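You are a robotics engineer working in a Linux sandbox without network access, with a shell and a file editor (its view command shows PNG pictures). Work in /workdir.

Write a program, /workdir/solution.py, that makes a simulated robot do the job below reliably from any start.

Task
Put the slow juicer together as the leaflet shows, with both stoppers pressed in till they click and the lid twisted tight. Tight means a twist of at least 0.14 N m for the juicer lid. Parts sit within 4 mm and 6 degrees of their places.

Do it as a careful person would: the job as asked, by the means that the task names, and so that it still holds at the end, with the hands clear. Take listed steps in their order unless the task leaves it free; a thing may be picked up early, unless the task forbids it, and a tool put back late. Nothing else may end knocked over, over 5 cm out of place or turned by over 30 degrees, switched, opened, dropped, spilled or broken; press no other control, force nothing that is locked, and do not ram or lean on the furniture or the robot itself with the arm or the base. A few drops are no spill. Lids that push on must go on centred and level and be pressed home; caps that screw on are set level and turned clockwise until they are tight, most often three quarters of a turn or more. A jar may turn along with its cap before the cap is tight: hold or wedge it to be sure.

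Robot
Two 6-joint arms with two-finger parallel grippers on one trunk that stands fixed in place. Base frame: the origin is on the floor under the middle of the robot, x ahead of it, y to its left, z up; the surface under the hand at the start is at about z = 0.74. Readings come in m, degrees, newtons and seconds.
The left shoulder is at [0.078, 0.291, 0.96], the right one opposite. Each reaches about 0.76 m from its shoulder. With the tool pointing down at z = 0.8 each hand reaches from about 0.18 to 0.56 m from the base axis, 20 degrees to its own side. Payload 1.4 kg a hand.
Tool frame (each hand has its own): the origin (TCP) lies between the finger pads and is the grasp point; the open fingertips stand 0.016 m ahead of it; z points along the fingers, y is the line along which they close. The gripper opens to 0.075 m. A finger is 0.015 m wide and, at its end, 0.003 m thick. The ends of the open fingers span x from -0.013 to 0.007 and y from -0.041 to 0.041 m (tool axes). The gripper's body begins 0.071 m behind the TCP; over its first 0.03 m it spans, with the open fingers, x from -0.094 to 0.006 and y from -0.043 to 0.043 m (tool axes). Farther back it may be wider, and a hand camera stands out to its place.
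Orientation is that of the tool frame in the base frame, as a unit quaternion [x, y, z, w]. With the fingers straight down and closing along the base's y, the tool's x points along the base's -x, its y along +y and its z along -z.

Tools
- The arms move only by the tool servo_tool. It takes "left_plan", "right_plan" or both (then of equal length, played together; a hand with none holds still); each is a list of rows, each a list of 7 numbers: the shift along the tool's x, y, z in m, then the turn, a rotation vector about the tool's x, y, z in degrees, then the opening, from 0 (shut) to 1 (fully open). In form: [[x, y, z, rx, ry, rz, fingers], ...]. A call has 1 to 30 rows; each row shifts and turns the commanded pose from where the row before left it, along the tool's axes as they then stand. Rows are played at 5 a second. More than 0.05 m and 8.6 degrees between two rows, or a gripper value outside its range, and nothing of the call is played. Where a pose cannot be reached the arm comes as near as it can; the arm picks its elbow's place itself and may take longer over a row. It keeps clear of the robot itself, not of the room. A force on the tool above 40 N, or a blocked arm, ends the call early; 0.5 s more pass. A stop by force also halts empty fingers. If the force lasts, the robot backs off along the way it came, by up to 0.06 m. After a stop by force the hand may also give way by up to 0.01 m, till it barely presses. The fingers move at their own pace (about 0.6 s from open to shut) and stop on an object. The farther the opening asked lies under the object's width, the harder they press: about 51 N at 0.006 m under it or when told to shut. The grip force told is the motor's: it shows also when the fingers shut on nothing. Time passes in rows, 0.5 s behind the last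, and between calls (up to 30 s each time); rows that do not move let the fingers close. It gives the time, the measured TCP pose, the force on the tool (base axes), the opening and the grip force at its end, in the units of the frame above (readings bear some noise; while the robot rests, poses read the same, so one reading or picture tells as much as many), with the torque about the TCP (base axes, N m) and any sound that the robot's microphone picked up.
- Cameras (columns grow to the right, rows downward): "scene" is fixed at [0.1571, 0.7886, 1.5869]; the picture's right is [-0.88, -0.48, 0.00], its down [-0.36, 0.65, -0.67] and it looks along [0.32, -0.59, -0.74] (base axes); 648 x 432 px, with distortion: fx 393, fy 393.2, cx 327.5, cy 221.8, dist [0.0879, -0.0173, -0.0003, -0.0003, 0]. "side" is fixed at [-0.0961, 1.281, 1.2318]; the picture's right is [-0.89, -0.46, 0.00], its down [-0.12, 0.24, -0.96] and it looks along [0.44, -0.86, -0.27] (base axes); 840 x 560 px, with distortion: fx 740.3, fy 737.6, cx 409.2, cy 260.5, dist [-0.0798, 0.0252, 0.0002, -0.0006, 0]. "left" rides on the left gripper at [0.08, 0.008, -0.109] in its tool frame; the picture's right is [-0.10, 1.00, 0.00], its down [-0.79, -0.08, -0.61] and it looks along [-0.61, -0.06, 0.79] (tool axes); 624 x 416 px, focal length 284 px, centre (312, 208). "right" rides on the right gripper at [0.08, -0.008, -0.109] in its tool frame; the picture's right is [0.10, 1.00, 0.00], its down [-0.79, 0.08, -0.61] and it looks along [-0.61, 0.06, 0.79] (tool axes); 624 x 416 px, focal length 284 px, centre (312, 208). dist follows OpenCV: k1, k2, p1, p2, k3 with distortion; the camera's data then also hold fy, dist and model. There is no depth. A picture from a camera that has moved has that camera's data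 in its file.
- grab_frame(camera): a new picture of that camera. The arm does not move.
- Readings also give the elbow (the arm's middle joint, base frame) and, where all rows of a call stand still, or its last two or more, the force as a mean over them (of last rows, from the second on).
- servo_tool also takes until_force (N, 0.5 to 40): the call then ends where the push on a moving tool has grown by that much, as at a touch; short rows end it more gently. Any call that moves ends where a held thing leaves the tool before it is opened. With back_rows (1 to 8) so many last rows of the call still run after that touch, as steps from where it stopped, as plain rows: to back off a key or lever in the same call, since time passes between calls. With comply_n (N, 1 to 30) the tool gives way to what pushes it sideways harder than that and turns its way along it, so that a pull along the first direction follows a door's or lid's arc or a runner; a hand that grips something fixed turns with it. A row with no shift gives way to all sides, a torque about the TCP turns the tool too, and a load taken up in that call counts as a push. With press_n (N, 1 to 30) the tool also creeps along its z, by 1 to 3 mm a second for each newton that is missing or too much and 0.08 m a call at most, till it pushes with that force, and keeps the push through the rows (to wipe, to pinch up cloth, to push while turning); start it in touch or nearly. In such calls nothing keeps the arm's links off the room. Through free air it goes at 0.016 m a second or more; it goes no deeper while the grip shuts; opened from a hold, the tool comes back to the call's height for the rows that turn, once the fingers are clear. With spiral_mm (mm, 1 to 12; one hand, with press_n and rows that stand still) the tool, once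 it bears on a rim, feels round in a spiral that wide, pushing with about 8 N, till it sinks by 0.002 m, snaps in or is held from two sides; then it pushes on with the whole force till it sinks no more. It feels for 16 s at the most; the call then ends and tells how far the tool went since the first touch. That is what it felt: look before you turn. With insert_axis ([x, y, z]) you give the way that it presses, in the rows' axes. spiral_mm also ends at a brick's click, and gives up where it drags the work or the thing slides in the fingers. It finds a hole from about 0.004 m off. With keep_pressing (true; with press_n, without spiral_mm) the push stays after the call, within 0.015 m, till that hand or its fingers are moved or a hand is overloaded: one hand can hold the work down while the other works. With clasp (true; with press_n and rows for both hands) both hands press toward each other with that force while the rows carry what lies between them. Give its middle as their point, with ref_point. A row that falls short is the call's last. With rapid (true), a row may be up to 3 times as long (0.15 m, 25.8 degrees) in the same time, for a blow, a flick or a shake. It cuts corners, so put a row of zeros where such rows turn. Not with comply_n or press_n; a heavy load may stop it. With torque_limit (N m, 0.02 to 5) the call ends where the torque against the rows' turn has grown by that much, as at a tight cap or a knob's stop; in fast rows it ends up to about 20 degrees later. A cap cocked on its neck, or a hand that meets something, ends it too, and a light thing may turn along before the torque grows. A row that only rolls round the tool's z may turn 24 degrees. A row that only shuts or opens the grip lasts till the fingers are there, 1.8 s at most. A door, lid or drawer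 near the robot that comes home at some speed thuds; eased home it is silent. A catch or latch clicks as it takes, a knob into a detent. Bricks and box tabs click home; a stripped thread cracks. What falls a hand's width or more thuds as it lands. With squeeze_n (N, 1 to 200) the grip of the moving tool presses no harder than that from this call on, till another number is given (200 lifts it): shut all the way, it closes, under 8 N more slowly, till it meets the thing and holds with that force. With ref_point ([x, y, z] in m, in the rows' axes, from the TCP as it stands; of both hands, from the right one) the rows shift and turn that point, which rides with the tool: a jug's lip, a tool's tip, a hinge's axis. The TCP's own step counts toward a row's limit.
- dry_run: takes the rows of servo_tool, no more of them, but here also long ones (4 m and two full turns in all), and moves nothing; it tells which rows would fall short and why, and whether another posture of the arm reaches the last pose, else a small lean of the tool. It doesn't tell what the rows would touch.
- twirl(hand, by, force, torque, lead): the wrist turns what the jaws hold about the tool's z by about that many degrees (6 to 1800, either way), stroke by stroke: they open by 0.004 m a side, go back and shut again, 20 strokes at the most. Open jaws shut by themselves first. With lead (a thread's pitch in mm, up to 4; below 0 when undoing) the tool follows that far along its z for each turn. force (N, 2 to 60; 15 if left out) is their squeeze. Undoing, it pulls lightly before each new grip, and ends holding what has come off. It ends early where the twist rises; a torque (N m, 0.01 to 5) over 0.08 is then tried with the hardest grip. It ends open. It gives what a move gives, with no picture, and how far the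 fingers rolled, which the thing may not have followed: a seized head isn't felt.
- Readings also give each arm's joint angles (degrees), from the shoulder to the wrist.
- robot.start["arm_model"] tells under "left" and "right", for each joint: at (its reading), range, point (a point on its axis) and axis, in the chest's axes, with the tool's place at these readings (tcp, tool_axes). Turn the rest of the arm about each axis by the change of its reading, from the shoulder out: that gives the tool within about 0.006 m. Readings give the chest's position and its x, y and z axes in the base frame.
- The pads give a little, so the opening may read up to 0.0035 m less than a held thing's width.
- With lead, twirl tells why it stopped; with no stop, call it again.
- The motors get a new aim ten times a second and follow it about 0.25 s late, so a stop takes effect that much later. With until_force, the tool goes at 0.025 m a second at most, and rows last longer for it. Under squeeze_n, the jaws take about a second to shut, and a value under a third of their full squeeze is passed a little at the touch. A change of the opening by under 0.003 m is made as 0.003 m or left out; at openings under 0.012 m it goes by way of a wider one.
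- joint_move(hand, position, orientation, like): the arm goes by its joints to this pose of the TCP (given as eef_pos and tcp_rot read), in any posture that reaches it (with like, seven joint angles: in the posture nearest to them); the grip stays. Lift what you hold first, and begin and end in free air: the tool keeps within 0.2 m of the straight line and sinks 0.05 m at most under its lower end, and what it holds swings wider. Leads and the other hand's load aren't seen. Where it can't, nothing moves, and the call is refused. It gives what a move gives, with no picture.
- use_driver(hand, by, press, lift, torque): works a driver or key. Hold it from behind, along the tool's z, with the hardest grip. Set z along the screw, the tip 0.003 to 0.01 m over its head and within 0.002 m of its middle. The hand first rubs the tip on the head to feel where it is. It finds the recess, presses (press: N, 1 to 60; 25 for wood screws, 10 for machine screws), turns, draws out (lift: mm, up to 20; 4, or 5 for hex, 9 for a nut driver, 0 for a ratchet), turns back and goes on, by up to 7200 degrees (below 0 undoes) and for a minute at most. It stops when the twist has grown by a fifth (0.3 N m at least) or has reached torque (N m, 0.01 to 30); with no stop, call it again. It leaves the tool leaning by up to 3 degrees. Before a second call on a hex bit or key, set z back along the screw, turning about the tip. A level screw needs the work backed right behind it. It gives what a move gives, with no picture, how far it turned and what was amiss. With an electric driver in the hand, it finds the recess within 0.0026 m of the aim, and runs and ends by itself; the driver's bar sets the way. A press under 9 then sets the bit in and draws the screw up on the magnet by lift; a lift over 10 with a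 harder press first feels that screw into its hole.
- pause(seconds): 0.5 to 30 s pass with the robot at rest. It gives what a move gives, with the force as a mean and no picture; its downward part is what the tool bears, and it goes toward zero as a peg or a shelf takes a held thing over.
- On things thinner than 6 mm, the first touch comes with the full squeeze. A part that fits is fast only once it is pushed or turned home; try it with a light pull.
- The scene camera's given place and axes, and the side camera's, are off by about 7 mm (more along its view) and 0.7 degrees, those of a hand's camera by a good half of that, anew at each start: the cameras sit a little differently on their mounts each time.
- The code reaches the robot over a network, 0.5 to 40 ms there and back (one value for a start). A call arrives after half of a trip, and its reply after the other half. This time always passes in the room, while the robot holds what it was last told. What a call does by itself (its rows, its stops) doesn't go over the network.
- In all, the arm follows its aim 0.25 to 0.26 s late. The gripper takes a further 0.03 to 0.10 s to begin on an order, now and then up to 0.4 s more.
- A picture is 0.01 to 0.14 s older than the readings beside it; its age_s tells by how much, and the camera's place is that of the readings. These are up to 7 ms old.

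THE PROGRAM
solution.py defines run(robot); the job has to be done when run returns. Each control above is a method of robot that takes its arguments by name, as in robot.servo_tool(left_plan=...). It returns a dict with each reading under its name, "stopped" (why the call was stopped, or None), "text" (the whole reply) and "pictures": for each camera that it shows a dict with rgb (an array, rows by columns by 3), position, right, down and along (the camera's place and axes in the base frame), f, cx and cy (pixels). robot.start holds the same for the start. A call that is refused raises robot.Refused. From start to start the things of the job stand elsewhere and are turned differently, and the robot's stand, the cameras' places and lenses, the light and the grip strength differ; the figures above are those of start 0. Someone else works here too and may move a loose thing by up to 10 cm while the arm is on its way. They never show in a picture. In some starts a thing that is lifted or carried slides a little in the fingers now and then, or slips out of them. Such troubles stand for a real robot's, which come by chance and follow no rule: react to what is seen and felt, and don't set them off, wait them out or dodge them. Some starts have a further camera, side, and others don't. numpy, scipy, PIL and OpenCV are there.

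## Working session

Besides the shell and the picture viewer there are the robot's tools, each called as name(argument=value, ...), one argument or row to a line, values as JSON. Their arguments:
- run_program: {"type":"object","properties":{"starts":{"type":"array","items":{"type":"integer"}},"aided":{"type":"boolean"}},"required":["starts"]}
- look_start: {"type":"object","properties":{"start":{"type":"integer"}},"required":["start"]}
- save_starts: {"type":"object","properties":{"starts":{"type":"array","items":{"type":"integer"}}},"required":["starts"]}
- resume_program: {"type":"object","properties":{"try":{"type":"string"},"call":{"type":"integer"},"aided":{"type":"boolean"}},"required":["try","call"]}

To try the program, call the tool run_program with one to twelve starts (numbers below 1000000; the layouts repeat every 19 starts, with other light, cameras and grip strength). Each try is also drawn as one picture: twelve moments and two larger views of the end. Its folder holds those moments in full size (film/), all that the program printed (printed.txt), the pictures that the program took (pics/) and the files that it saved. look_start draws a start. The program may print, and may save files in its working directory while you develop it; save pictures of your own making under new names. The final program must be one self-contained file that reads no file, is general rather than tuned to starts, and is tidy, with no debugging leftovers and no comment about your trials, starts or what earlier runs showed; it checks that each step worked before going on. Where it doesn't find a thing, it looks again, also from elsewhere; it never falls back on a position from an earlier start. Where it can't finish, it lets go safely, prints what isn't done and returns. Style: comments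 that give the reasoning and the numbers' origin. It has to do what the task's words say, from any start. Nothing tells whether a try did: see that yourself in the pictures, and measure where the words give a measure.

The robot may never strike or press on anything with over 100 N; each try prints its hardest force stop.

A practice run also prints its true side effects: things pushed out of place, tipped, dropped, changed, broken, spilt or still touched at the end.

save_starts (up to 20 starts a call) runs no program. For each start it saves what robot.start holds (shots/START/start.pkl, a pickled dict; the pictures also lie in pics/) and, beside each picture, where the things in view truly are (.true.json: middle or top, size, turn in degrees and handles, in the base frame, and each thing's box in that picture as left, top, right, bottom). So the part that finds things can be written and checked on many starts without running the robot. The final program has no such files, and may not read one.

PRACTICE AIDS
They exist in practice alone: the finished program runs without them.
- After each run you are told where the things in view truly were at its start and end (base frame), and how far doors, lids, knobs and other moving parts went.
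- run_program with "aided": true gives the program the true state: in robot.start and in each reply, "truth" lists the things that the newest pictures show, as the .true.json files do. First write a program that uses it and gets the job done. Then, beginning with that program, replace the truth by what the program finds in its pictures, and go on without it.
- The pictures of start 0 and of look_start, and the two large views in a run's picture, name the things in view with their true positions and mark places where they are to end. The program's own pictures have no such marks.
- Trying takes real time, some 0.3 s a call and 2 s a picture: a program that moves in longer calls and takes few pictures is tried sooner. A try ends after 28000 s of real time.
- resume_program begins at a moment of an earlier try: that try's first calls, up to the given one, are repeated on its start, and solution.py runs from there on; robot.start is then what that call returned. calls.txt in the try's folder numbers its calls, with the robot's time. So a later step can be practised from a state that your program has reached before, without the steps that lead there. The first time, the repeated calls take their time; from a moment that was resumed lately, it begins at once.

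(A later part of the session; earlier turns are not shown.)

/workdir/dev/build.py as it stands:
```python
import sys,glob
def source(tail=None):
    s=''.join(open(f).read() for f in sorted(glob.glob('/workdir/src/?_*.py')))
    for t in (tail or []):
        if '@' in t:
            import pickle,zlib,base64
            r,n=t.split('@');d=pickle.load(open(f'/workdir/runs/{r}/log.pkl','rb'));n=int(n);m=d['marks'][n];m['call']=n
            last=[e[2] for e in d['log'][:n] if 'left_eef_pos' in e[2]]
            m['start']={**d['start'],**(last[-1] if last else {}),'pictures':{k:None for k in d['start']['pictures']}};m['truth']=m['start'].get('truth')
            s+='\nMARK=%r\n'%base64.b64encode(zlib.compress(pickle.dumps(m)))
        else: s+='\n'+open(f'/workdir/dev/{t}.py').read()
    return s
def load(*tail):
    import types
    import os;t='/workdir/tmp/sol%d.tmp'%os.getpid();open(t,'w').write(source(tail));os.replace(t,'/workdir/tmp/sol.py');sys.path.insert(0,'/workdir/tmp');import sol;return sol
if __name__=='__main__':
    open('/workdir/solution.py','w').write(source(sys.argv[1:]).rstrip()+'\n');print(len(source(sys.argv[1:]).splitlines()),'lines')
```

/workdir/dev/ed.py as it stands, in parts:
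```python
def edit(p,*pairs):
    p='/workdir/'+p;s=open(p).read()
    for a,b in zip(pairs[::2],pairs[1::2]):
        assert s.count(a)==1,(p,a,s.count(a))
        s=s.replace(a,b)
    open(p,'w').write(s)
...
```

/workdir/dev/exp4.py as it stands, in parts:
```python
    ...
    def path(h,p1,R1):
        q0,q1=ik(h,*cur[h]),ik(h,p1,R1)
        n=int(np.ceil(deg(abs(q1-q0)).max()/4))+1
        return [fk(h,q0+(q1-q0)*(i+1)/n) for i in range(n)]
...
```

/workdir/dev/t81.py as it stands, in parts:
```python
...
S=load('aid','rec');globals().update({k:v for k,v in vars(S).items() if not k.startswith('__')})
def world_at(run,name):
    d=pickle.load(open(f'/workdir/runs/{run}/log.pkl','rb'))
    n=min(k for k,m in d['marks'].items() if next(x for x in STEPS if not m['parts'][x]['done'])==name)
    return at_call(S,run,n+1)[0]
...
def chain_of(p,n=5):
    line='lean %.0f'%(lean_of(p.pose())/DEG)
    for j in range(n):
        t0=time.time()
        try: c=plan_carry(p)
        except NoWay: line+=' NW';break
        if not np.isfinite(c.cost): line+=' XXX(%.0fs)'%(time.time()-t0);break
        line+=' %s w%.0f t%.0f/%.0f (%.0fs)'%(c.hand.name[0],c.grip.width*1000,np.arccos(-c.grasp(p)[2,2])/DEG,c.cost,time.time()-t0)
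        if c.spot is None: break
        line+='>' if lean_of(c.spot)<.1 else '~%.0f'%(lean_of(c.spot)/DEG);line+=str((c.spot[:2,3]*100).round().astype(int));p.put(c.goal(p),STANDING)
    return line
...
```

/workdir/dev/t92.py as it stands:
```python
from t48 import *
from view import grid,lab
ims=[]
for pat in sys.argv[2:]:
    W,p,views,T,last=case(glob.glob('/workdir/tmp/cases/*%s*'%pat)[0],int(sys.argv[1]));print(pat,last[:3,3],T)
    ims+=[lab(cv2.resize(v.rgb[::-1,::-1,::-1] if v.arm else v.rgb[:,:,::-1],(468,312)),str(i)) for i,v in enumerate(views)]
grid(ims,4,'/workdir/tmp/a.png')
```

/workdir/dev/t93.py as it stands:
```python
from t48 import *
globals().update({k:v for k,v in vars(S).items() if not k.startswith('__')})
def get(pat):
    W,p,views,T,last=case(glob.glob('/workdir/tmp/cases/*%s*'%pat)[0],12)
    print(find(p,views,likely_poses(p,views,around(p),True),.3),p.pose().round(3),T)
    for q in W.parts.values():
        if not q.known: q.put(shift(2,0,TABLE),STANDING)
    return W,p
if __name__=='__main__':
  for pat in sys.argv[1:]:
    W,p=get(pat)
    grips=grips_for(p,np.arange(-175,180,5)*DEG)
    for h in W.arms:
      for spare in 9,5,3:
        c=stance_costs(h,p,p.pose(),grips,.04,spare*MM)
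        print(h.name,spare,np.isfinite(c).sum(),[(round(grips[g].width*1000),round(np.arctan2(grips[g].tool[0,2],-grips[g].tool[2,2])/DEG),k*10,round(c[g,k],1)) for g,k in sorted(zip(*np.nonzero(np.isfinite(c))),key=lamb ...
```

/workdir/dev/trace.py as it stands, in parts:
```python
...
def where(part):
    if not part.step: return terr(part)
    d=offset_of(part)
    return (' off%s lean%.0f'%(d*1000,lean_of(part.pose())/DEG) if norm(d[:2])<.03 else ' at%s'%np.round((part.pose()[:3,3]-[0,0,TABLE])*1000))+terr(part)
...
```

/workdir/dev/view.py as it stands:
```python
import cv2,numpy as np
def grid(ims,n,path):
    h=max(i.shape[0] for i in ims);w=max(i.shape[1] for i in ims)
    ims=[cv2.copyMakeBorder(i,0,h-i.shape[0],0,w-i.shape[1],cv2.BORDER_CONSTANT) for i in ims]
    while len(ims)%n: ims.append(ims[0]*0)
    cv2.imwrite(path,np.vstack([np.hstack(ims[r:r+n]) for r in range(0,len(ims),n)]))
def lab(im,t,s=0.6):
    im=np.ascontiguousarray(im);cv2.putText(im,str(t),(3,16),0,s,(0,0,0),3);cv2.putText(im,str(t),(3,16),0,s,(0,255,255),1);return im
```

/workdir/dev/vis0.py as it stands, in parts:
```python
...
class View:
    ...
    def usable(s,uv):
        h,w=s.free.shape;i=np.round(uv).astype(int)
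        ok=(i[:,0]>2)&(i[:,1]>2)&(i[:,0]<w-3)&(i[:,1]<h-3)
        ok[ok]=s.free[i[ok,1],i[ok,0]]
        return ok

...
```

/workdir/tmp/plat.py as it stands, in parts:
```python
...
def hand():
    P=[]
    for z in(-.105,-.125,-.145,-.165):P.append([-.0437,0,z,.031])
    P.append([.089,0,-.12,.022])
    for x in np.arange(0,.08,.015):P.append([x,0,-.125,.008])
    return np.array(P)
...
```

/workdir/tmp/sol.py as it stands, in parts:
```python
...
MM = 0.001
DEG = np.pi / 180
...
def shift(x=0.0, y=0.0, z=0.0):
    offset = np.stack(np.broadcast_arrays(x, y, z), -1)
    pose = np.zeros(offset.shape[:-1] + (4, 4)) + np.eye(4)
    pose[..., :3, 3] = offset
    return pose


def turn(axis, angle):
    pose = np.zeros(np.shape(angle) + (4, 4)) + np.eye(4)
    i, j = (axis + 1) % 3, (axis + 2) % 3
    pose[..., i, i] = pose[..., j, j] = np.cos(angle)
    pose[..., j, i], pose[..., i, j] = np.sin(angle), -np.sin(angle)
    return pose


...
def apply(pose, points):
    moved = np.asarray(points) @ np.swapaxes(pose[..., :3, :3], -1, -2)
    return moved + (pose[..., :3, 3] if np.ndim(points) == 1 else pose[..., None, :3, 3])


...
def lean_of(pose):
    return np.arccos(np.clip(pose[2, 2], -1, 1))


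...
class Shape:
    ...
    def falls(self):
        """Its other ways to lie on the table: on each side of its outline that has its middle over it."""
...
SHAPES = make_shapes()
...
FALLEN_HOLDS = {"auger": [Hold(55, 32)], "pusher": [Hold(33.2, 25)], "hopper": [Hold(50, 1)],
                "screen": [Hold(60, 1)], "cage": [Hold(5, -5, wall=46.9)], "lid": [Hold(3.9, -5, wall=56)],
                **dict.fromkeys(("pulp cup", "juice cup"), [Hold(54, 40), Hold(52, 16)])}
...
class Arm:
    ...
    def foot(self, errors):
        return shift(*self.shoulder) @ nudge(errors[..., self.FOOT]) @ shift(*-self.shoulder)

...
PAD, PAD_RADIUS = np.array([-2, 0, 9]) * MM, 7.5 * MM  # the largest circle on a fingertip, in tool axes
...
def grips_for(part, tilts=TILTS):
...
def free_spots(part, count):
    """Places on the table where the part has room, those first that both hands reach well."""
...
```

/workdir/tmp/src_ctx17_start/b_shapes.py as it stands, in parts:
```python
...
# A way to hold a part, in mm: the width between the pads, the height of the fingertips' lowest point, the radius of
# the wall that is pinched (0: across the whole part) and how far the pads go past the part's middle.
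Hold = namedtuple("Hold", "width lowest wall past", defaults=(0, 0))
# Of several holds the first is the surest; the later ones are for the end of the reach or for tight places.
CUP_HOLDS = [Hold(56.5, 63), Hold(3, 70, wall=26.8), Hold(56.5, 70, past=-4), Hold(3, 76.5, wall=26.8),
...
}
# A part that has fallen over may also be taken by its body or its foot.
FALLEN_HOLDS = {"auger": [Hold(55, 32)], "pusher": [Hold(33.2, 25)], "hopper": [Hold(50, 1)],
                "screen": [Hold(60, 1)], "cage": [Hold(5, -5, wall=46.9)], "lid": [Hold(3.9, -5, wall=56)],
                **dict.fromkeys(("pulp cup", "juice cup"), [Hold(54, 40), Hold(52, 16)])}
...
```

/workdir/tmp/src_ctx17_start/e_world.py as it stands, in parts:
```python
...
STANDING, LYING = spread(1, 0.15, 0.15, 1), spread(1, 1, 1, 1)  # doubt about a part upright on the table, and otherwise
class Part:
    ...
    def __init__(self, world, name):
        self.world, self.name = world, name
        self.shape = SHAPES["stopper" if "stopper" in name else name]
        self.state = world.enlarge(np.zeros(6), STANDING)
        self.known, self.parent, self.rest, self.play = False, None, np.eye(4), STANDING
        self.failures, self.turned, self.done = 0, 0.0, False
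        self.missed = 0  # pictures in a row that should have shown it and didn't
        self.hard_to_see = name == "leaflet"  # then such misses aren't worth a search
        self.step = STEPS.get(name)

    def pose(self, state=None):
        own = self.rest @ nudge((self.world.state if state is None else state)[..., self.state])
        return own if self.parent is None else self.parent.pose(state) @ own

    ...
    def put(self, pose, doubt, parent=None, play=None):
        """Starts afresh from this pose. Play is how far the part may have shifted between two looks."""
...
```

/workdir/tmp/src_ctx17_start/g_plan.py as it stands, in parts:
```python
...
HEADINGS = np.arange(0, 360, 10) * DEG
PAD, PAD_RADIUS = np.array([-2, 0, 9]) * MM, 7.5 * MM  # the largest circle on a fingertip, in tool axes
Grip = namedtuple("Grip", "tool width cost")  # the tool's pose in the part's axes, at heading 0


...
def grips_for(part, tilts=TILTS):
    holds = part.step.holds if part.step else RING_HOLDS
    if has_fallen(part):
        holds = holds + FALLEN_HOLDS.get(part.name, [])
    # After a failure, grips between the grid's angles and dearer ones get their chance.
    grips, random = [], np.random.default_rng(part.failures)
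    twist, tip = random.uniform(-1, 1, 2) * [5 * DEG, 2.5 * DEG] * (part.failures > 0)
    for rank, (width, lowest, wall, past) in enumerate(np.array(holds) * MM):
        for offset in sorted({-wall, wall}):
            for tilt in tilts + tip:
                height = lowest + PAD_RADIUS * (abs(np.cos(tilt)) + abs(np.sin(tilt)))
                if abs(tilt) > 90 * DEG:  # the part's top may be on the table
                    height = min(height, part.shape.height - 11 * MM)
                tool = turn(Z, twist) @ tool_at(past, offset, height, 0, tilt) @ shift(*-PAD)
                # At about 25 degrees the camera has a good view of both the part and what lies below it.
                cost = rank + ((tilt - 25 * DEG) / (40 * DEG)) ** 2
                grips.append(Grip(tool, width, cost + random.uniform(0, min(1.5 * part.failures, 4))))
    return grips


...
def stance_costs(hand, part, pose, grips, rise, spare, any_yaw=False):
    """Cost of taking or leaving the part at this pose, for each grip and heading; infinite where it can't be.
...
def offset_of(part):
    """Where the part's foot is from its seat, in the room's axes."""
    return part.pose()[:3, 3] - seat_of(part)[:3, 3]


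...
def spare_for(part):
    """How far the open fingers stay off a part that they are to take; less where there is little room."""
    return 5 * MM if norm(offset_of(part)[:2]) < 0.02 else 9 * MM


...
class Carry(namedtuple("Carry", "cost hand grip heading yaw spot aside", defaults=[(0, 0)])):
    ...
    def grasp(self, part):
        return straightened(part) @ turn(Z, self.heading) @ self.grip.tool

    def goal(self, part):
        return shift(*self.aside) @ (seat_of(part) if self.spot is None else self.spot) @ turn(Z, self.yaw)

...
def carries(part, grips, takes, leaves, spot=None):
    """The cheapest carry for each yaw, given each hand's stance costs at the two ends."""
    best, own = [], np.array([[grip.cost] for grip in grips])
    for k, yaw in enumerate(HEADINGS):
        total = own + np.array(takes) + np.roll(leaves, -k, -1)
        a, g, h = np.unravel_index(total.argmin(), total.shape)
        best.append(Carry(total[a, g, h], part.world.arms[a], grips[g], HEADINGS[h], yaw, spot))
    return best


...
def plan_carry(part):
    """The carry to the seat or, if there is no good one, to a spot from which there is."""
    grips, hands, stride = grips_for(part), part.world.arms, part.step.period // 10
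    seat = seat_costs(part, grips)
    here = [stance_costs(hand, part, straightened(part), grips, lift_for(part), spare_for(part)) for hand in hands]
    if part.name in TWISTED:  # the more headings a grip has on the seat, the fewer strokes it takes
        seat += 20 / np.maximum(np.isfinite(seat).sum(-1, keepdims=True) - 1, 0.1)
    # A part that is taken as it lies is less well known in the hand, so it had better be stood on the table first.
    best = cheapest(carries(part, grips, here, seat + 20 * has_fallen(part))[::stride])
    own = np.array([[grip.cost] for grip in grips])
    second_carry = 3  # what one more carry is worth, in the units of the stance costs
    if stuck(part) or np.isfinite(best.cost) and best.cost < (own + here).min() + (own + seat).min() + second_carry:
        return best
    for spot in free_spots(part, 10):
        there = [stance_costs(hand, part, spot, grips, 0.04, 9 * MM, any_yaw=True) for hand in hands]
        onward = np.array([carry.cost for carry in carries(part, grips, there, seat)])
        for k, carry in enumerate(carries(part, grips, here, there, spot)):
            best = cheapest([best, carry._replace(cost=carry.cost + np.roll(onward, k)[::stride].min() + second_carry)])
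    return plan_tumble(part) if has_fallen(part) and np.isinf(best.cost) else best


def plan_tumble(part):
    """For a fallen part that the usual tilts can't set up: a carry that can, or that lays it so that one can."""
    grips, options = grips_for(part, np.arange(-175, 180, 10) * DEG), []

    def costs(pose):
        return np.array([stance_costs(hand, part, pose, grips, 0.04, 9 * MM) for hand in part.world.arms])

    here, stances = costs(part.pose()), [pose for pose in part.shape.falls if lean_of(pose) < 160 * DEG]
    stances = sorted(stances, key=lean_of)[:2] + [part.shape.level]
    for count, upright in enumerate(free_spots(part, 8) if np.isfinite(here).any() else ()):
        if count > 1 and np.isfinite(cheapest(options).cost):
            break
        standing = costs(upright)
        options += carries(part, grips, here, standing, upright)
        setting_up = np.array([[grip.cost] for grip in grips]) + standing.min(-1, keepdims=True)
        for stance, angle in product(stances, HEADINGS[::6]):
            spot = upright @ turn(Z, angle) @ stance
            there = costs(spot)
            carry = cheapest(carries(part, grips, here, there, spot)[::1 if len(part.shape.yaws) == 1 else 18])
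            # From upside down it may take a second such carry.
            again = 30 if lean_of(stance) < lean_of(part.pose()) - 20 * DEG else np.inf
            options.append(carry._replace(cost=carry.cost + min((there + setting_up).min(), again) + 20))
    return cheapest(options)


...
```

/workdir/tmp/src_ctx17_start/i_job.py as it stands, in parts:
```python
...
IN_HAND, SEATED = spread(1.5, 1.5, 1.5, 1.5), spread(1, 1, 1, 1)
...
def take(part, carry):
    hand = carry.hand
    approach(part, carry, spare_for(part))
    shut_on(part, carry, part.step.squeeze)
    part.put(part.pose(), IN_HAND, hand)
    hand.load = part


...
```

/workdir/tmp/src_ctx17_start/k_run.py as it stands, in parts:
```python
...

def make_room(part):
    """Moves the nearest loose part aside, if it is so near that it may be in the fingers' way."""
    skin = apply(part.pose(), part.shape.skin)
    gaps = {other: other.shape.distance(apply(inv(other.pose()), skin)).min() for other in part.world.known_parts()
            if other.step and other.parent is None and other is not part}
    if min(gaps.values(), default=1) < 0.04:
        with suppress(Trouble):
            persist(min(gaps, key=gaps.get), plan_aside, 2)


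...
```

```bash
cd /workdir && grep -n "grip.cost\|\.cost\]" src/*.py dev/rec.py dev/trace.py dev/aid.py; python3 - <<'E'
import sys;sys.path.insert(0,'dev')
from ed import *
edit('src/b_shapes.py',
'''# the wall that is pinched (0: across the whole part) and how far the pads go past the part's middle.
Hold = namedtuple("Hold", "width lowest wall past", defaults=(0, 0))
''','''# the wall that is pinched (0: across the whole part) and how far the pads go past the part's middle. Last, the
# headings in degrees from which the part can be held so.
Hold = namedtuple("Hold", "width lowest wall past headings", defaults=(0, 0, range(360)))
''',
'''# A part that has fallen over may also be taken by its body or its foot.
''','''# A part that has fallen over may also be taken by its body or its foot, and the bowl by a spout.
SPOUT_HOLDS = [Hold(width, 1, past=x * way, headings=[heading])
               for width, x in ((33.4, -89), (23.2, 89)) for heading, way in ((0, 1), (180, -1))]
''',
'''FALLEN_HOLDS = {"auger": [Hold(55, 32)], "pusher": [Hold(33.2, 25)], "hopper": [Hold(50, 1)],
''','''FALLEN_HOLDS = {"auger": [Hold(55, 32)], "pusher": [Hold(33.2, 25)], "hopper": [Hold(50, 1)], "bowl": SPOUT_HOLDS,
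''')
edit('src/g_plan.py',
'''Grip = namedtuple("Grip", "tool width cost")  # the tool's pose in the part's axes, at heading 0
''','''Grip = namedtuple("Grip", "tool width costs")  # the tool's pose in the part's axes at heading 0; a cost per heading
''',
'''    for rank, (width, lowest, wall, past) in enumerate(np.array(holds) * MM):
''','''    for rank, hold in enumerate(holds):
        (width, lowest, wall, past), usable = np.array(hold[:4]) * MM, np.isin(np.round(HEADINGS / DEG), hold.headings)
''',
'turn(Z, twist) @ tool_at','turn(Z, twist * usable.all()) @ tool_at',
'''                cost = rank + ((tilt - 25 * DEG) / (40 * DEG)) ** 2
                grips.append(Grip(tool, width, cost + random.uniform(0, min(1.5 * part.failures, 4))))
''','''                cost = rank + ((tilt - 25 * DEG) / (40 * DEG)) ** 2 + random.uniform(0, min(1.5 * part.failures, 4))
                grips.append(Grip(tool, width, np.where(usable, cost, np.inf)))
''',
'best, own = [], np.array([[grip.cost] for grip in grips])','best, own = [], np.array([grip.costs for grip in grips])',
'    own = np.array([[grip.cost] for grip in grips])','    own = np.array([grip.costs for grip in grips])',
'setting_up = np.array([[grip.cost] for grip in grips])','setting_up = np.array([grip.costs for grip in grips])',
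'    return 5 * MM if norm(offset_of(part)[:2]) < 0.02 else 9 * MM','    return 4 * MM if part.cramped else 5 * MM if norm(offset_of(part)[:2]) < 0.02 else 9 * MM',
'''    def costs(pose):
        return np.array([stance_costs(hand, part, pose, grips, 0.04, 9 * MM) for hand in part.world.arms])

    here, stances = costs(part.pose()), [pose for pose in part.shape.falls if lean_of(pose) < 160 * DEG]
''','''    def costs(pose, spare=9 * MM):
        return np.array([stance_costs(hand, part, pose, grips, 0.04, spare) for hand in part.world.arms])

    here = costs(part.pose(), spare_for(part))
    stances = [pose for pose in part.shape.falls if lean_of(pose) < 160 * DEG]
''')
edit('src/j_base.py','np.array([[grip.cost] for grip in grips])','np.array([grip.costs for grip in grips])')
edit('src/e_world.py','''        self.missed = 0  # pictures''','''        self.cramped = False  # no grip has fitted where it lies
        self.missed = 0  # pictures''')
edit('src/i_job.py','''    part.put(part.pose(), IN_HAND, hand)
    hand.load = part
''','''    part.put(part.pose(), IN_HAND, hand)
    hand.load, part.cramped = part, False
''')
edit('src/k_run.py','''                make_room(part)
''','''                make_room(part)
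                part.cramped = True
''')
E
cd dev; cat > t96.py <<'E'
from t93 import *
for pat in sys.argv[1:]:
    W,p=get(pat);P=p.pose()
    for f,cr in (0,0),(2,1),(3,1):
        p.put(P,LYING);p.failures=f;p.cramped=cr;line='%s f%d'%(pat,f)
        for j in range(4):
            t0=time.time()
            try: c=plan_carry(p)
            except NoWay: line+=' NW';break
            if not np.isfinite(c.cost): line+=' XXX(%.0fs)'%(time.time()-t0);break
            line+=' %s w%.0f t%.0f/%.0f (%.0fs)'%(c.hand.name[0],c.grip.width*1000,np.arccos(-c.grasp(p)[2,2])/DEG,c.cost,time.time()-t0)
            if c.spot is None: break
            line+='>' if lean_of(c.spot)<.1 else '~';p.put(c.goal(p),STANDING);p.cramped=0
        print('##',line,flush=True)
E
python3 t96.py 077_start250_0268 041_start134_0347 036_start2_0617 036_start18_0053 044_start0_0230 | grep '##'
```

```text
src/g_plan.py:150:    best, own = [], np.array([[grip.cost] for grip in grips])
src/g_plan.py:178:    own = np.array([[grip.cost] for grip in grips])
src/g_plan.py:204:        setting_up = np.array([[grip.cost] for grip in grips]) + standing.min(-1, keepdims=True)
src/j_base.py:63:        costs = np.array([[grip.cost] for grip in grips]) + 2 * (1 - abs(tools[..., :3, Y] @ draw.way))
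## 077_start250_0268 f0 XXX(14s)
## 077_start250_0268 f2 XXX(14s)
## 077_start250_0268 f3 XXX(14s)
## 041_start134_0347 f0 XXX(25s)
## 041_start134_0347 f2 r w24 t28/10 (13s)> l w24 t19/4 (1s)
## 041_start134_0347 f3 r w24 t24/17 (6s)> l w24 t19/5 (1s)
## 036_start2_0617 f0 XXX(39s)
## 036_start2_0617 f2 XXX(38s)
## 036_start2_0617 f3 XXX(40s)
## 036_start18_0053 f0 NW
## 036_start18_0053 f2 l w54 t35/43 (63s)~ l w56 t42/7 (41s)> l w56 t54/2 (4s)
## 036_start18_0053 f3 l w54 t37/44 (68s)~ l w56 t39/7 (41s)> l w56 t59/2 (5s)
## 044_start0_0230 f0 XXX(11s)
## 044_start0_0230 f2 XXX(11s)
## 044_start0_0230 f3 XXX(11s)
```

```bash
cd /workdir/dev; cat > t97.py <<'E'
from t93 import *
W,p=get(sys.argv[1]);p.cramped=True
grips=grips_for(p,np.arange(-175,180,10)*DEG)
def name(g): t=grips[g].tool;return 'w%.0f t%.0f x%.0f y%.0f'%(grips[g].width*1000,np.arctan2(t[0,2],-t[2,2])/DEG,apply(t,PAD)[0]*1000,apply(t,PAD)[1]*1000)
here=np.array([stance_costs(h,p,p.pose(),grips,.04,spare_for(p)) for h in W.arms])+np.array([g.costs for g in grips])
print([ (a,name(g),k*10,round(here[a,g,k])) for a,g,k in zip(*np.nonzero(np.isfinite(here)))][:30])
print([(round(lean_of(f)/DEG),round(np.arcsin(f[2,0])/DEG)) for f in p.shape.falls])
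for sp in free_spots(p,4):
  print(sp[:2,3])
  for a,g in sorted({(a,g) for a,g,k in zip(*np.nonzero(np.isfinite(here)))})[:10]:
    h=W.arms[a];line=name(g)+' up %d'%np.isfinite(stance_costs(h,p,sp,[grips[g]],.04,9*MM)).sum()
    for f in p.shape.falls:
        line+=' |'+' '.join('%d:%s'%(an/DEG,list(np.flatnonzero(np.isfinite(c))*10)) for an in HEADINGS[::6] for c in [stance_costs(h,p,sp@turn(Z,an)@f,[grips[g]],.04,9*MM)[0]] if np.isfinite(c).any())
        break
    print(line)
E
python3 t97.py 077_start250_0268 | sed 's/np.float64//g;s/np.int64//g;s/(\([0-9]*\))/\1/g' | tail -n +5 | cut -c1-900; python3 t97.py 036_start2_0617 | sed 's/np.float64//g;s/np.int64//g;s/(\([0-9]*\))/\1/g' | tail -n +5 | cut -c1-500 | head -24; grep -n "JOINT_LOW" ../src/c_arm.py | head -3
```

```text
[]
[(180, 0), (90, 0), (90, -20), (90, -20)]
[0.62 0.32]
[(1, 'w23 t-175 x0 y0', 80, 28), (1, 'w23 t-175 x0 y0', 90, 27), (1, 'w23 t-175 x0 y0', 100, 27), (1, 'w23 t-175 x0 y0', 110, 27), (1, 'w23 t-175 x0 y0', 120, 27), (1, 'w23 t-175 x0 y0', 130, 27), (1, 'w23 t-175 x0 y0', 140, 26), (1, 'w23 t-175 x0 y0', 150, 26), (1, 'w23 t-175 x0 y0', 210, 26), (1, 'w23 t-175 x0 y0', 220, 26), (1, 'w23 t-175 x0 y0', 230, 26), (1, 'w23 t-175 x0 y0', 240, 26), (1, 'w23 t-175 x0 y0', 250, 26), (1, 'w23 t-175 x0 y0', 260, 27), (1, 'w23 t-175 x0 y0', 270, 27), (1, 'w
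[(122, 0), (180, 0), (54, 0), (90, 0)]
[0.42 0.14]
w23 t-175 x0 y0 up 0 |
w23 t-165 x0 y0 up 0 |
w23 t-155 x0 y0 up 0 |
w23 t-145 x0 y0 up 0 |59:[290]
w23 t-135 x0 y0 up 0 |59:[290]
w23 t145 x0 y0 up 0 |119:[80, 90, 100, 110]
w23 t155 x0 y0 up 0 |59:[110] 119:[70, 80, 90, 100]
w23 t165 x0 y0 up 0 |119:[80, 90, 100]
w23 t175 x0 y0 up 0 |
w23 t-175 x4 y0 up 0 |
[0.24 0.06]
w23 t-175 x0 y0 up 0 |
w23 t-165 x0 y0 up 0 |
w23 t-155 x0 y0 up 0 |
w23 t-145 x0 y0 up 0 |
w23 t-135 x0 y0 up 0 |0:[260, 270] 300:[260, 270, 280]
w23 t145 x0 y0 up 0 |180:[90]
w23 t155 x0 y0 up 0 |180:[90]
w23 t165 x0 y0 up 0 |180:[90]
w23 t175 x0 y0 up 0 |
w23 t-175 x4 y0 up 0 |
9:JOINT_LOW = np.array([-145, -85, 15, -86, 5, -115]) * DEG
148:        return q, np.minimum(np.minimum(q - JOINT_LOW, JOINT_HIGH - q).min(-1), (spare / (1.5 * MM) - 1) * DEG)
```

```bash
cd /workdir/dev; cat > t98.py <<'E'
from t81 import *
run=sys.argv[1]
for k,f in enumerate(SHAPES['bowl'].falls[:3]):
  if k==1: continue
  for yaw in range(0,360,60) if k else (0,60,120):
    out=[]
    for holds in [],SPOUT_HOLDS:
        S.FALLEN_HOLDS['bowl']=holds
        W=world_at(run,'bowl');p=W.parts['bowl'];sp=p.pose()
        p.put(shift(*sp[:3,3])@turn(Z,yaw*DEG)@f,LYING);out.append(chain_of(p))
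    print(k,yaw,(sp[:2,3]*100).round(),' || '.join(out),flush=True)
E
(OMP_NUM_THREADS=1 timeout 400 python3 t98.py 068_start203 > ../tmp/c0.txt 2>&1 & sleep 2; OMP_NUM_THREADS=1 timeout 400 python3 t98.py 067_start206 > ../tmp/c1.txt 2>&1; wait); cat ../tmp/c0.txt ../tmp/c1.txt
```

```text
0 0 [81. 22.] lean 180 NW || lean 180 XXX(14s)
0 60 [81. 22.] lean 180 NW || lean 180 XXX(15s)
0 120 [81. 22.] lean 180 NW || lean 180 XXX(14s)
2 0 [81. 22.] lean 90 NW || lean 90 l w33 t75/14 (2s)>[66 30] l w3 t30/3 (1s)
2 60 [81. 22.] lean 90 l w3 t77/12 (2s)>[66 30] l w3 t30/3 (1s) || lean 90 l w3 t77/12 (3s)>[66 30] l w3 t30/3 (1s)
2 120 [81. 22.] lean 90 l w3 t80/14 (1s)>[66 30] l w3 t30/3 (1s) || lean 90 l w3 t80/14 (3s)>[66 30] l w3 t30/3 (1s)
2 180 [81. 22.] lean 90 NW || lean 90 XXX(14s)
2 240 [81. 22.] lean 90 NW || lean 90 XXX(15s)
2 300 [81. 22.] lean 90 NW || lean 90 l w33 t72/46 (15s)~90[65 28] l w3 t54/11 (3s)>[66 30] l w3 t30/3 (1s)
0 0 [63. 48.] lean 180 NW || lean 180 l w33 t55/51 (107s)~90[62 45] l w3 t54/12 (16s)>[50 48] l w3 t25/3 (2s)
0 60 [63. 48.] lean 180 NW || lean 180 XXX(97s)
0 120 [63. 48.] lean 180 NW || lean 180 XXX(97s)
2 0 [63. 48.] lean 90 l w3 t48/11 (9s)>[50 48] l w3 t25/3 (2s) || lean 90 l w3 t48/11 (15s)>[50 48] l w3 t25/3 (2s)
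```

```bash
cd /workdir; cat dev/rec.py dev/trace.py; cat dev/aid.py | head -40; ls runs | tail -40 | tr '\n' ' '
```

```text
import pickle,time
class Rec:
    """records replies; gives the truth for printing"""
    def __init__(s,robot,say=print):
        s.Refused=getattr(robot,'Refused',KeyError);s.say=say;s.robot=robot;s.start=robot.start;s.log=[];s.truth=robot.start.get('truth');s.n=0;s.pic=0;s.marks={}
    def __getattr__(s,name):
        f=getattr(s.robot,name)
        def call(**k):
            r=f(**k);s.n+=1
            if r.get('pictures'): s.pic+=1
            if r.get('truth'): s.truth=r['truth']
            odd={a:b for a,b in r.items() if not a.startswith(('left_','right_')) and 'allow a turn' not in a and not a.startswith('stop') and a not in('taken','time','text','pictures','truth','stopped','chest position','chest axes')}
            if odd or r.get('stopped'): s.say('   [%d]'%s.n,(r.get('stopped') or '')[:90],odd or '')
            c={a:b for a,b in r.items() if a!='pictures'}
            c['pictures']={n:{a:(cv2.imencode('.png',b)[1] if a=='rgb' else b) for a,b in p.items()} for n,p in r.get('pictures',{}).items()}
            s.log.append((name,k,c));return r
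        return call
    def save(s,**more): pickle.dump(dict(start=s.start,log=s.log,marks=s.marks,**more),open('log.pkl','wb'))
def true_of(rec,part):
    ts=[t for t in rec.truth if NAMES.get(t['name'])==part.name or ('stopper' in part.name and 'stopper' in t['name'])]
    return min(ts,key=lambda t:norm(np.array(t['centre'])-part.pose()[:3,3])) if ts else None
def report(rec,part,tag='',fit=None,hand=None):
    b=part.world.base;s='%-9s [%d]'%(tag,rec.n)
    st=step_between(seat_of(part),part.pose()) if part.step else np.zeros(6)
    d=part.pose()[:3,3]-seat_of(part)[:3,3]
    s+=' est-seat %s lean %.1f'%(d*1000,lean_of(part.pose())/DEG) if norm(d[:2])<.03 else ''
    if rec.truth:
        t,tb=true_of(rec,part),true_of(rec,b)
        if t and tb:
            e=apply(part.pose(),[0,0,part.shape.height/2])-apply(b.pose(),[0,0,.0785])-(np.array(t['centre'])-tb['centre'])
            s+=' err %s true foot %.0f tilt %s yaw %s'%(e*1000,(t['foot_top_z'][0]-TABLE)*1000,t['tilt'],t['yaw'])
    if fit is not None: s+=' q %.2f n %d jar %.0f'%(fit.quality,fit.support,getattr(fit,'jar',-1))
    if hand: s+=' gap %.1f F %s'%(hand.gap*1000,hand.force.round(0))
    print(s)

def mark(rec,W):
    nm=lambda p:p and p.name
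    rec.marks[rec.n]=dict(state=W.state.copy(),cov=W.covariance.copy(),table=W.table,
        parts={n:dict({k:v for k,v in vars(p).items() if k not in('world','shape','step','parent')},parent=nm(p.parent)) for n,p in W.parts.items()},
        arms={a.name:dict(aim=a.aim,opening=a.opening,q_seen=a.q_seen,load=nm(a.load)) for a in W.arms})
def restore(rec):
    import base64,zlib
    m=pickle.loads(zlib.decompress(base64.b64decode(MARK)));rec.n=m['call'];rec.log=[('x',{},{'pictures':{}})]*rec.n
    rec.start=dict(m['start'],**{k:v for k,v in rec.start.items() if k!='pictures'});rec.truth=rec.truth or m['truth']
    W=World(rec);W.table=m['table'];W.state=m['state'];W.covariance=m['cov'];by={**W.parts,**{a.name:a for a in W.arms},None:None}
    for n,d in m['parts'].items(): vars(W.parts[n]).update(d,parent=by[d['parent']])
    for a in W.arms: d=m['arms'][a.name];vars(a).update(d,load=by[d['load']])
    return W
# development tail: records everything and prints a compact trace
import traceback
REC=None;OUT=[]
def say(*a): OUT.append(' '.join(str(x) for x in a))
def terr(part):
    if not REC.truth or part.name=='leaflet': return ''
    t,tb=true_of(REC,part),true_of(REC,part.world.base)
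    if not(t and tb): return ''
    e=apply(part.pose(),[0,0,part.shape.height/2])-apply(part.world.base.pose(),[0,0,.0785])-(np.array(t['centre'])-tb['centre'])
    y=' yaw est%.0f true%.0f'%(wrap(yaw_of(part.pose())-yaw_of(part.world.base.pose()),np.pi)/DEG,wrap((t['yaw']-tb['yaw'])*DEG,np.pi)/DEG) if part.name in('bowl','cage') else ''
    return ' err%s foot%.0f tilt%s'%(np.round(e*1000).astype(int),(t['foot_top_z'][0]-TABLE)*1000,t['tilt'])+y
def where(part):
    if not part.step: return terr(part)
    d=offset_of(part)
    return (' off%s lean%.0f'%(d*1000,lean_of(part.pose())/DEG) if norm(d[:2])<.03 else ' at%s'%np.round((part.pose()[:3,3]-[0,0,TABLE])*1000))+terr(part)
def spy(name,after=None,before=None):
    f=globals()[name]
    def g(*a,**k):
        if before: before(*a,**k)
        try: r=f(*a,**k)
        except Trouble as e:
            if not getattr(e,'told',0): say('  !!',REC.n,name,type(e).__name__,e);e.told=1
            raise
        if after: after(r,*a,*k.values())
        return r
    globals()[name]=g
    for k_,v in FINISH.items():
        if v is f: FINISH[k_]=g
_fit=World.fit_part
def fit_part(s,view,part,loose=0,shaded=False):
    f=_fit(s,view,part,loose,shaded);part.last='q%.2f n%d j%.0f L%d%s'%(f.quality,f.support,getattr(f,'jar',-1),loose,'S'*shaded);return f
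World.fit_part=fit_part
spy('plan_carry',lambda c,p:say('==',REC.n,p.name,c.hand.name,'tilt%.0f cost%.1f'%(np.arccos(-c.grip.tool[2,2])/DEG,c.cost),'' if c.spot is None else 'via %s'%(c.spot[:2,3]*1000)))
spy('confirm',lambda r,h,p:say('    look',REC.n,p.last,where(p),'gap%.1f'%(h.gap*1000)))
spy('inspect',lambda r,h,p:say('    seen',REC.n,p.last,where(p)))
spy('confirm_held',lambda r,h,p:say('    held',REC.n,p.last,where(p),'gap%.1f'%(h.gap*1000)))
spy('descend',lambda r,p,c,rest:say('  descend',REC.n,r,'aside',np.array(c.aside)*1000,'F',c.hand.force.round(0)))
spy('relocate',lambda r,p:say('  relocated',REC.n,p.name,where(p)))
spy('spotted',lambda r,p:say('  spotted',REC.n,p.name,r,p.missed,where(p)))
spy('check_table')
spy('seek',lambda r,p,*a:say('  sought',REC.n,p.name,where(p),'lean%.0f'%(lean_of(p.pose())/DEG)))
spy('move',lambda r,p,c:say('  moved',REC.n,p.name,p.done))
spy('persist',None,lambda p,*a:mark(REC,p.world))
spy('bring_within_reach',None,lambda w:mark(REC,w))
spy('plan_aside',lambda c,p:say('==',REC.n,p.name,c.hand.name,'aside cost%.1f'%c.cost,c.spot[:2,3]*1000))
spy('plan_draw',lambda d,w:say('==',REC.n,'draw side',d.side,d.way,len(d.moves)-1,[p.name for p in d.in_way],'over%.0f'%(overreach(w,w.base.pose())*1000)))
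spy('pull',lambda r,b,d:say('  pulled',REC.n,b.pose()[:2,3]*1000,'%.0f'%(yaw_of(b.pose())/DEG),'over%.0f'%(overreach(b.world,b.pose())*1000),REC.truth and [true_of(REC,b)[k] for k in('centre','yaw')]))
for n_ in('push_seal_home','click_stopper','key_auger','tighten_lid'): spy(n_,lambda r,p,c:say('  finished',REC.n,r,where(p),'F',c.hand.force.round(0),'T',c.hand.torque*10))
for n_ in('take','bring','let_go','survey','plan_way_out'): spy(n_)
_run=run
def brief():
    """one line for the console"""
    s=[]
    for l in OUT:
        w=l.split()
        if s and w[0]=='!!' and s[-1].endswith(' '.join(w[4:])[:60]+']') and s[-1].startswith('['+w[1]): continue
        if w[0]=='spotted': s.append('(%s%s)'%(w[2][:3],'+' if 'True' in w else '-'))
        elif w[0]=='!!': s.append('[%s %s]'%(w[1],' '.join(w[4:])[:60]))
        elif w[0]=='descend' and w[2]=='False': s.append('x')
        elif w[0]=='moved': s.append(''.join(x[:3] for x in w[2:-1])+('' if w[-1]=='True' else '?'))
        elif w[0] in('sought','CRASH','pulled'): s.append('<%s>'%' '.join(w[:4]))
    return ' '.join(s)
def run(robot):
    global REC
    REC=Rec(robot,say);t0=time.time()
    try:
        if 'MARK' in globals(): resumed(restore(REC))
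        else: _run(REC)
    except Trouble as e: say('END',e)
    except Exception: say('CRASH',traceback.format_exc()[-900:]);print(OUT[-1][-500:])
    REC.save();open('trace.txt','w').write('\n'.join(OUT)+'\n')
    print(brief());print(verdict(),'| calls',REC.n,'real %.0f cpu %.0f'%(time.time()-t0,time.process_time()))
def resumed(W):
    if not W.parts['pulp cup'].done: bring_within_reach(W)
    for n in STEPS:
        if not W.parts[n].done: persist(W.parts[n],plan_carry)
def verdict():
    """the end by the truth: parts that are off their seats"""
    T={}
    for r in [REC.start]+[e[2] for e in REC.log]:
        seen=r.get('truth') or [];st=[t for t in seen if 'stopper' in t['name']]
        for t in seen:
            if t['name'] in NAMES: T[NAMES[t['name']]]=t
        if len(st)==2: T['s']=st
    if 'base' not in T: return ''
    b=T['base'];B=shift(b['centre'][0],b['centre'][1],TABLE)@turn(Z,b['yaw']*DEG);out=[]
    mid={'pulp cup':(-98.6,55),'juice cup':(98.6,55),'sieve':(98.6,96),'bowl':(0,154),'seal':(0,133),'cage':(0,162),'screen':(0,168),'auger':(0,181),'lid':(0,227.3),'hopper':(0,287),'pusher':(0,279)}
    items=[(n,T[n],m) for n,m in mid.items() if n in T]+[('stopper',t,(79.9*np.sign(apply(inv(B),t['centre'])[0]),156)) for t in T.get('s',[])]
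    for n,t,(x,z) in items:
        e=apply(inv(B),t['centre'])*1000-[x,0,z];yaw=wrap((t['yaw']-b['yaw'])*DEG,np.pi*(2 if n=='bowl' else 1))/DEG if n in('bowl','cage') else 0
        if norm(e)>2.8 or t['tilt']>3 or abs(yaw)>3.5: out.append('%s%s t%s y%.0f'%(n,e,t['tilt'],yaw))
    return 'OFF '+'; '.join(out[:3]) if out else 'all seated'
NAMES={'juicer base':'base','juice cup':'juice cup','pulp cup':'pulp cup','cup sieve':'sieve','juicer bowl':'bowl','shaft seal':'seal','wiper cage':'cage','juicing screen':'screen','auger':'auger','hopper':'hopper','pusher':'pusher','juicer lid':'lid'}
np.set_printoptions(precision=1,suppress=True,linewidth=220)
def true_poses(truth):
    out={};st=['pulp stopper','juice stopper']
    for t in truth:
        n=st.pop(0) if t['name']=='spout stopper' else NAMES.get(t['name'])
        if n: out[n]=shift(t['centre'][0],t['centre'][1],t['foot_top_z'][0])@turn(Z,t['yaw']*DEG)
    return out
def draw_fits(rgb,fits,z=1.5):
    im=cv2.resize(rgb[:,:,::-1],None,fx=z,fy=z,interpolation=cv2.INTER_CUBIC)
    for f in fits:
        if not hasattr(f,'edges'): continue
        uv=f.edges.view.pixels(apply(f.pose,f.edges.points))
        for u,c,w in zip(uv,f.credit,f.edges.weights):
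            cv2.circle(im,tuple(np.round(((u+.5)*z-.5)*4).astype(int).tolist()),3,(0,0,255) if c<.25 else (0,255,0) if w==1 else (255,255,0),-1,cv2.LINE_AA,2)
        cv2.putText(im,'%.2f'%f.quality,tuple((uv.mean(0)*z).astype(int).tolist()),0,.5,(0,255,255) if getattr(f,'good',1) else (255,0,255),1)
    return im
068_start210 069_start210 069_start211 069_start212 069_start213 069_start214 069_start215 070_start212 071_start216 071_start217 071_start218 071_start219 071_start224 071_start231 072_start240 072_start241 072_start242 072_start243 072_start244 072_start245 075_start244 076_start241 077_start250 077_start251 077_start252 077_start253 077_start254 077_start255 078_start260 078_start261 078_start262 078_start263 078_start264 078_start265 079_start266 079_start267 079_start268 079_start269 079_start270 079_start271 
```

```bash
cd /workdir; cut -c1-900 runs/077_start254/printed.txt; grep -n "sought\|FELL\|!!" runs/077_start254/trace.txt | cut -c1-170 | head -24; cd dev; python3 t48.py 077_start254_0188 12 -v | cut -c1-200;  python3 t92.py 12 077_start254_0188
```

```text
Giving up, as the juice cup doesn't get into its place. Not done: juice cup, sieve, bowl, seal, cage, screen, auger, pulp stopper, juice stopper, lid, hopper, pusher
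(cag+) [56 FELL pulp cup 7/16] <sought 71 pulp cup> [73 the pulp cup isn't where it was] (pul-) <sought 92 pulp cup> (cag+) [100 the cage has been moved] <sought 145 pulp cup> pulcup? pulcup [188 FELL juice cup 9/22] <sought 248 juice cup> [248 there is no room] [250 there is no room] [252 there is no room] [254 there is no room] <sought 270 juice cup> [272 the juice cup isn't where it was] <sought 289 juice cup> [289 there is no room] <sought 303 juice cup> [303 there is no room] [305 there is no room] [307 there is no room] [309 there is no room] <sought 324 juice cup> [324 there is no room] [326 the juice cup doesn't get into its place] [326 GAVE UP juice cup]
OFF juice cup[ 290.5 -123.6  -28. ] t88 y0; sieve[ -92.4 -167.1  -84. ] t0 y0; bowl[-351.3  -13.1 -125. ] t0 y-14 | calls 327 real 1852 cpu 923
7:  !! 56 exp Dropped FELL pulp cup 7/16
8:  sought 71 pulp cup  at[404. 220.  24.] err[-3  1 -2] foot-13 tilt88 lean88
11:  !! 73 confirm Lost the pulp cup isn't where it was
13:  sought 92 pulp cup  at[405. 220.  24.] err[-2  1 -2] foot-13 tilt88 lean88
18:  !! 100 check_table Trouble the cage has been moved
28:  sought 145 pulp cup  at[422. 219.  -0.] err[-1  1 -2] foot0 tilt0 lean0
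48:  !! 188 exp Dropped FELL juice cup 9/22
49:  sought 248 juice cup  at[536.  73.  23.] err[204 352  -4] foot-11 tilt88 lean88
51:  !! 248 plan_carry NoWay there is no room
52:  !! 250 plan_carry NoWay there is no room
53:  !! 252 plan_carry NoWay there is no room
54:  !! 254 plan_carry NoWay there is no room
55:  sought 270 juice cup  at[571.  52.  23.] err[156 348   2] foot-11 tilt88 lean80
58:  !! 272 confirm Lost the juice cup isn't where it was
59:  sought 289 juice cup  at[571. 172.  98.] err[198 462  27] foot-11 tilt88 lean180
61:  !! 289 plan_carry NoWay there is no room
62:  sought 303 juice cup  at[571. 172.  98.] err[198 462  27] foot-11 tilt88 lean179
64:  !! 303 plan_carry NoWay there is no room
65:  !! 305 plan_carry NoWay there is no room
66:  !! 307 plan_carry NoWay there is no room
67:  !! 309 plan_carry NoWay there is no room
68:  sought 324 juice cup  at[571. 172.  98.] err[198 462  27] foot-11 tilt88 lean179
70:  !! 324 plan_carry NoWay there is no room
71:  !! 326 persist Trouble the juice cup doesn't get into its place
    0.71 [233 105  20] lean 139/88 -> [246  96  40] lean 120/88 Q0.00 0.34/30 0.27/40 0.19/26 0.38/28 0.31/13 0.26/26 0.22/52 0.36/37 0.31/13 0.26/26 0.36/15 0.00/0
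    0.71 [235 106  13] lean 58/88 -> [229 109  12] lean 58/88 Q0.00 0.29/21 0.21/39 0.19/29 0.30/25 0.39/16 0.17/18 0.34/46 0.20/50 0.35/16 0.17/18 0.22/21 0.00/0
    0.70 [238 106   5] lean 99/88 -> [236 106  13] lean 58/88 Q0.00 0.28/23 0.19/39 0.24/28 0.34/26 0.35/15 0.25/19 0.26/39 0.19/49 0.34/15 0.27/19 0.25/21 0.00/0
    0.70 [227 107  20] lean 140/88 -> [236 106  13] lean 58/88 Q0.00 0.28/23 0.19/39 0.24/28 0.34/26 0.35/15 0.25/19 0.26/39 0.19/49 0.34/15 0.27/19 0.25/21 0.00/0
    0.70 [236  96   1] lean 89/88 -> [216  98   3] lean 79/88 Q0.00 0.40/25 0.23/36 0.26/30 0.35/18 0.34/16 0.20/13 0.43/45 0.19/49 0.33/16 0.21/13 0.22/20 0.00/0
    0.19 [124 130   0] lean 88/88 -> [129 132  -1] lean 88/88 Q0.00 0.28/34 0.30/29 0.26/22 0.26/13 0.46/11 0.00/0 0.29/26 0.30/38 0.48/11 0.00/0 0.27/20 0.20/12
    0.18 [  56 -126    0] lean 88/88 -> [  56 -126    0] lean 88/88 Q0.00 0.09/15 0.10/28 0.00/0 0.16/35 0.00/0 0.20/13 0.00/0 0.09/10 0.00/0 0.22/14 0.00/0 0.00/0
    0.18 [ -21 -130    0] lean 88/88 -> [ -15 -134   -1] lean 90/88 Q0.00 0.00/0 0.05/29 0.00/0 0.06/9 0.00/0 0.34/18 0.00/0 0.00/0 0.00/0 0.33/18 0.00/0 0.00/0
    0.17 [172  25   0] lean 88/88 -> [172  25   0] lean 88/88 Q0.00 0.28/33 0.25/35 0.15/35 0.25/31 0.31/17 0.18/17 0.33/29 0.21/44 0.32/17 0.16/16 0.30/20 0.00/0
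    0.17 [ 137 -100    0] lean 88/88 -> [ 137 -100    0] lean 88/88 Q0.00 0.21/34 0.29/26 0.26/22 0.27/43 0.26/8 0.25/16 0.00/0 0.22/26 0.30/9 0.26/16 0.00/0 0.00/0
    0.13 [274  79  15] lean 0/88 -> [287  77  16] lean 0/88 Q0.00 0.33/30 0.39/33 0.25/19 0.22/23 0.27/17 0.13/24 0.26/41 0.29/39 0.26/17 0.11/24 0.45/18 0.00/0
    0.13 [274  79  20] lean 0/88 -> [279  79  27] lean 1/88 Q0.00 0.34/32 0.36/36 0.22/18 0.32/25 0.26/17 0.18/26 0.24/42 0.40/44 0.26/17 0.17/26 0.48/20 0.00/0
    0.12 [ 66 -16  15] lean 0/88 -> [ 68 -18  16] lean 0/88 Q0.00 0.18/41 0.06/33 0.17/43 0.22/49 0.00/0 0.31/17 0.00/0 0.06/18 0.00/0 0.31/17 0.00/0 0.00/0
    0.12 [ 66 -16  20] lean 0/88 -> [ 66 -16  20] lean 0/88 Q0.00 0.16/37 0.06/31 0.20/43 0.29/46 0.00/0 0.32/18 0.00/0 0.08/14 0.00/0 0.33/18 0.00/0 0.00/0
    0.12 [ 49 -73  15] lean 0/88 -> [ 49 -73  15] lean 0/88 Q0.00 0.08/23 0.06/37 0.15/41 0.15/50 0.00/0 0.22/19 0.00/0 0.18/14 0.00/0 0.22/19 0.00/0 0.00/0
    0.12 [ 49 -73  20] lean 0/88 -> [ 65 -74  28] lean 18/88 Q0.00 0.09/40 0.06/35 0.13/42 0.46/48 0.00/0 0.14/19 0.00/0 0.21/17 0.00/0 0.13/19 0.00/0 0.00/0
    0.12 [ 271 -128   15] lean 0/88 -> [ 272 -132   16] lean 0/88 Q0.00 0.08/23 0.09/20 0.06/27 0.15/26 0.45/12 0.17/20 0.11/12 0.09/9 0.43/12 0.17/20 0.00/0 0.00/0
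    0.11 [ 239 -131   15] lean 0/88 -> [ 235 -133   16] lean 0/88 Q0.00 0.11/28 0.07/19 0.12/23 0.20/29 0.52/10 0.22/17 0.09/8 0.25/19 0.56/10 0.22/17 0.00/0 0.00/0
077_start254_0188_juicecup True [246  96  40] lean 120/88 Q0.00 18 opts 5+13 s
077_start254_0188 [ 0.49 -0.28  0.94] {'name': 'juice cup', 'centre': [0.372, -0.289, 0.767], 'size': [0.057, 0.056, 0.085], 'yaw': -105.0, 'tilt': 88, 'foot_top_z': [0.729, 0.805]}
```

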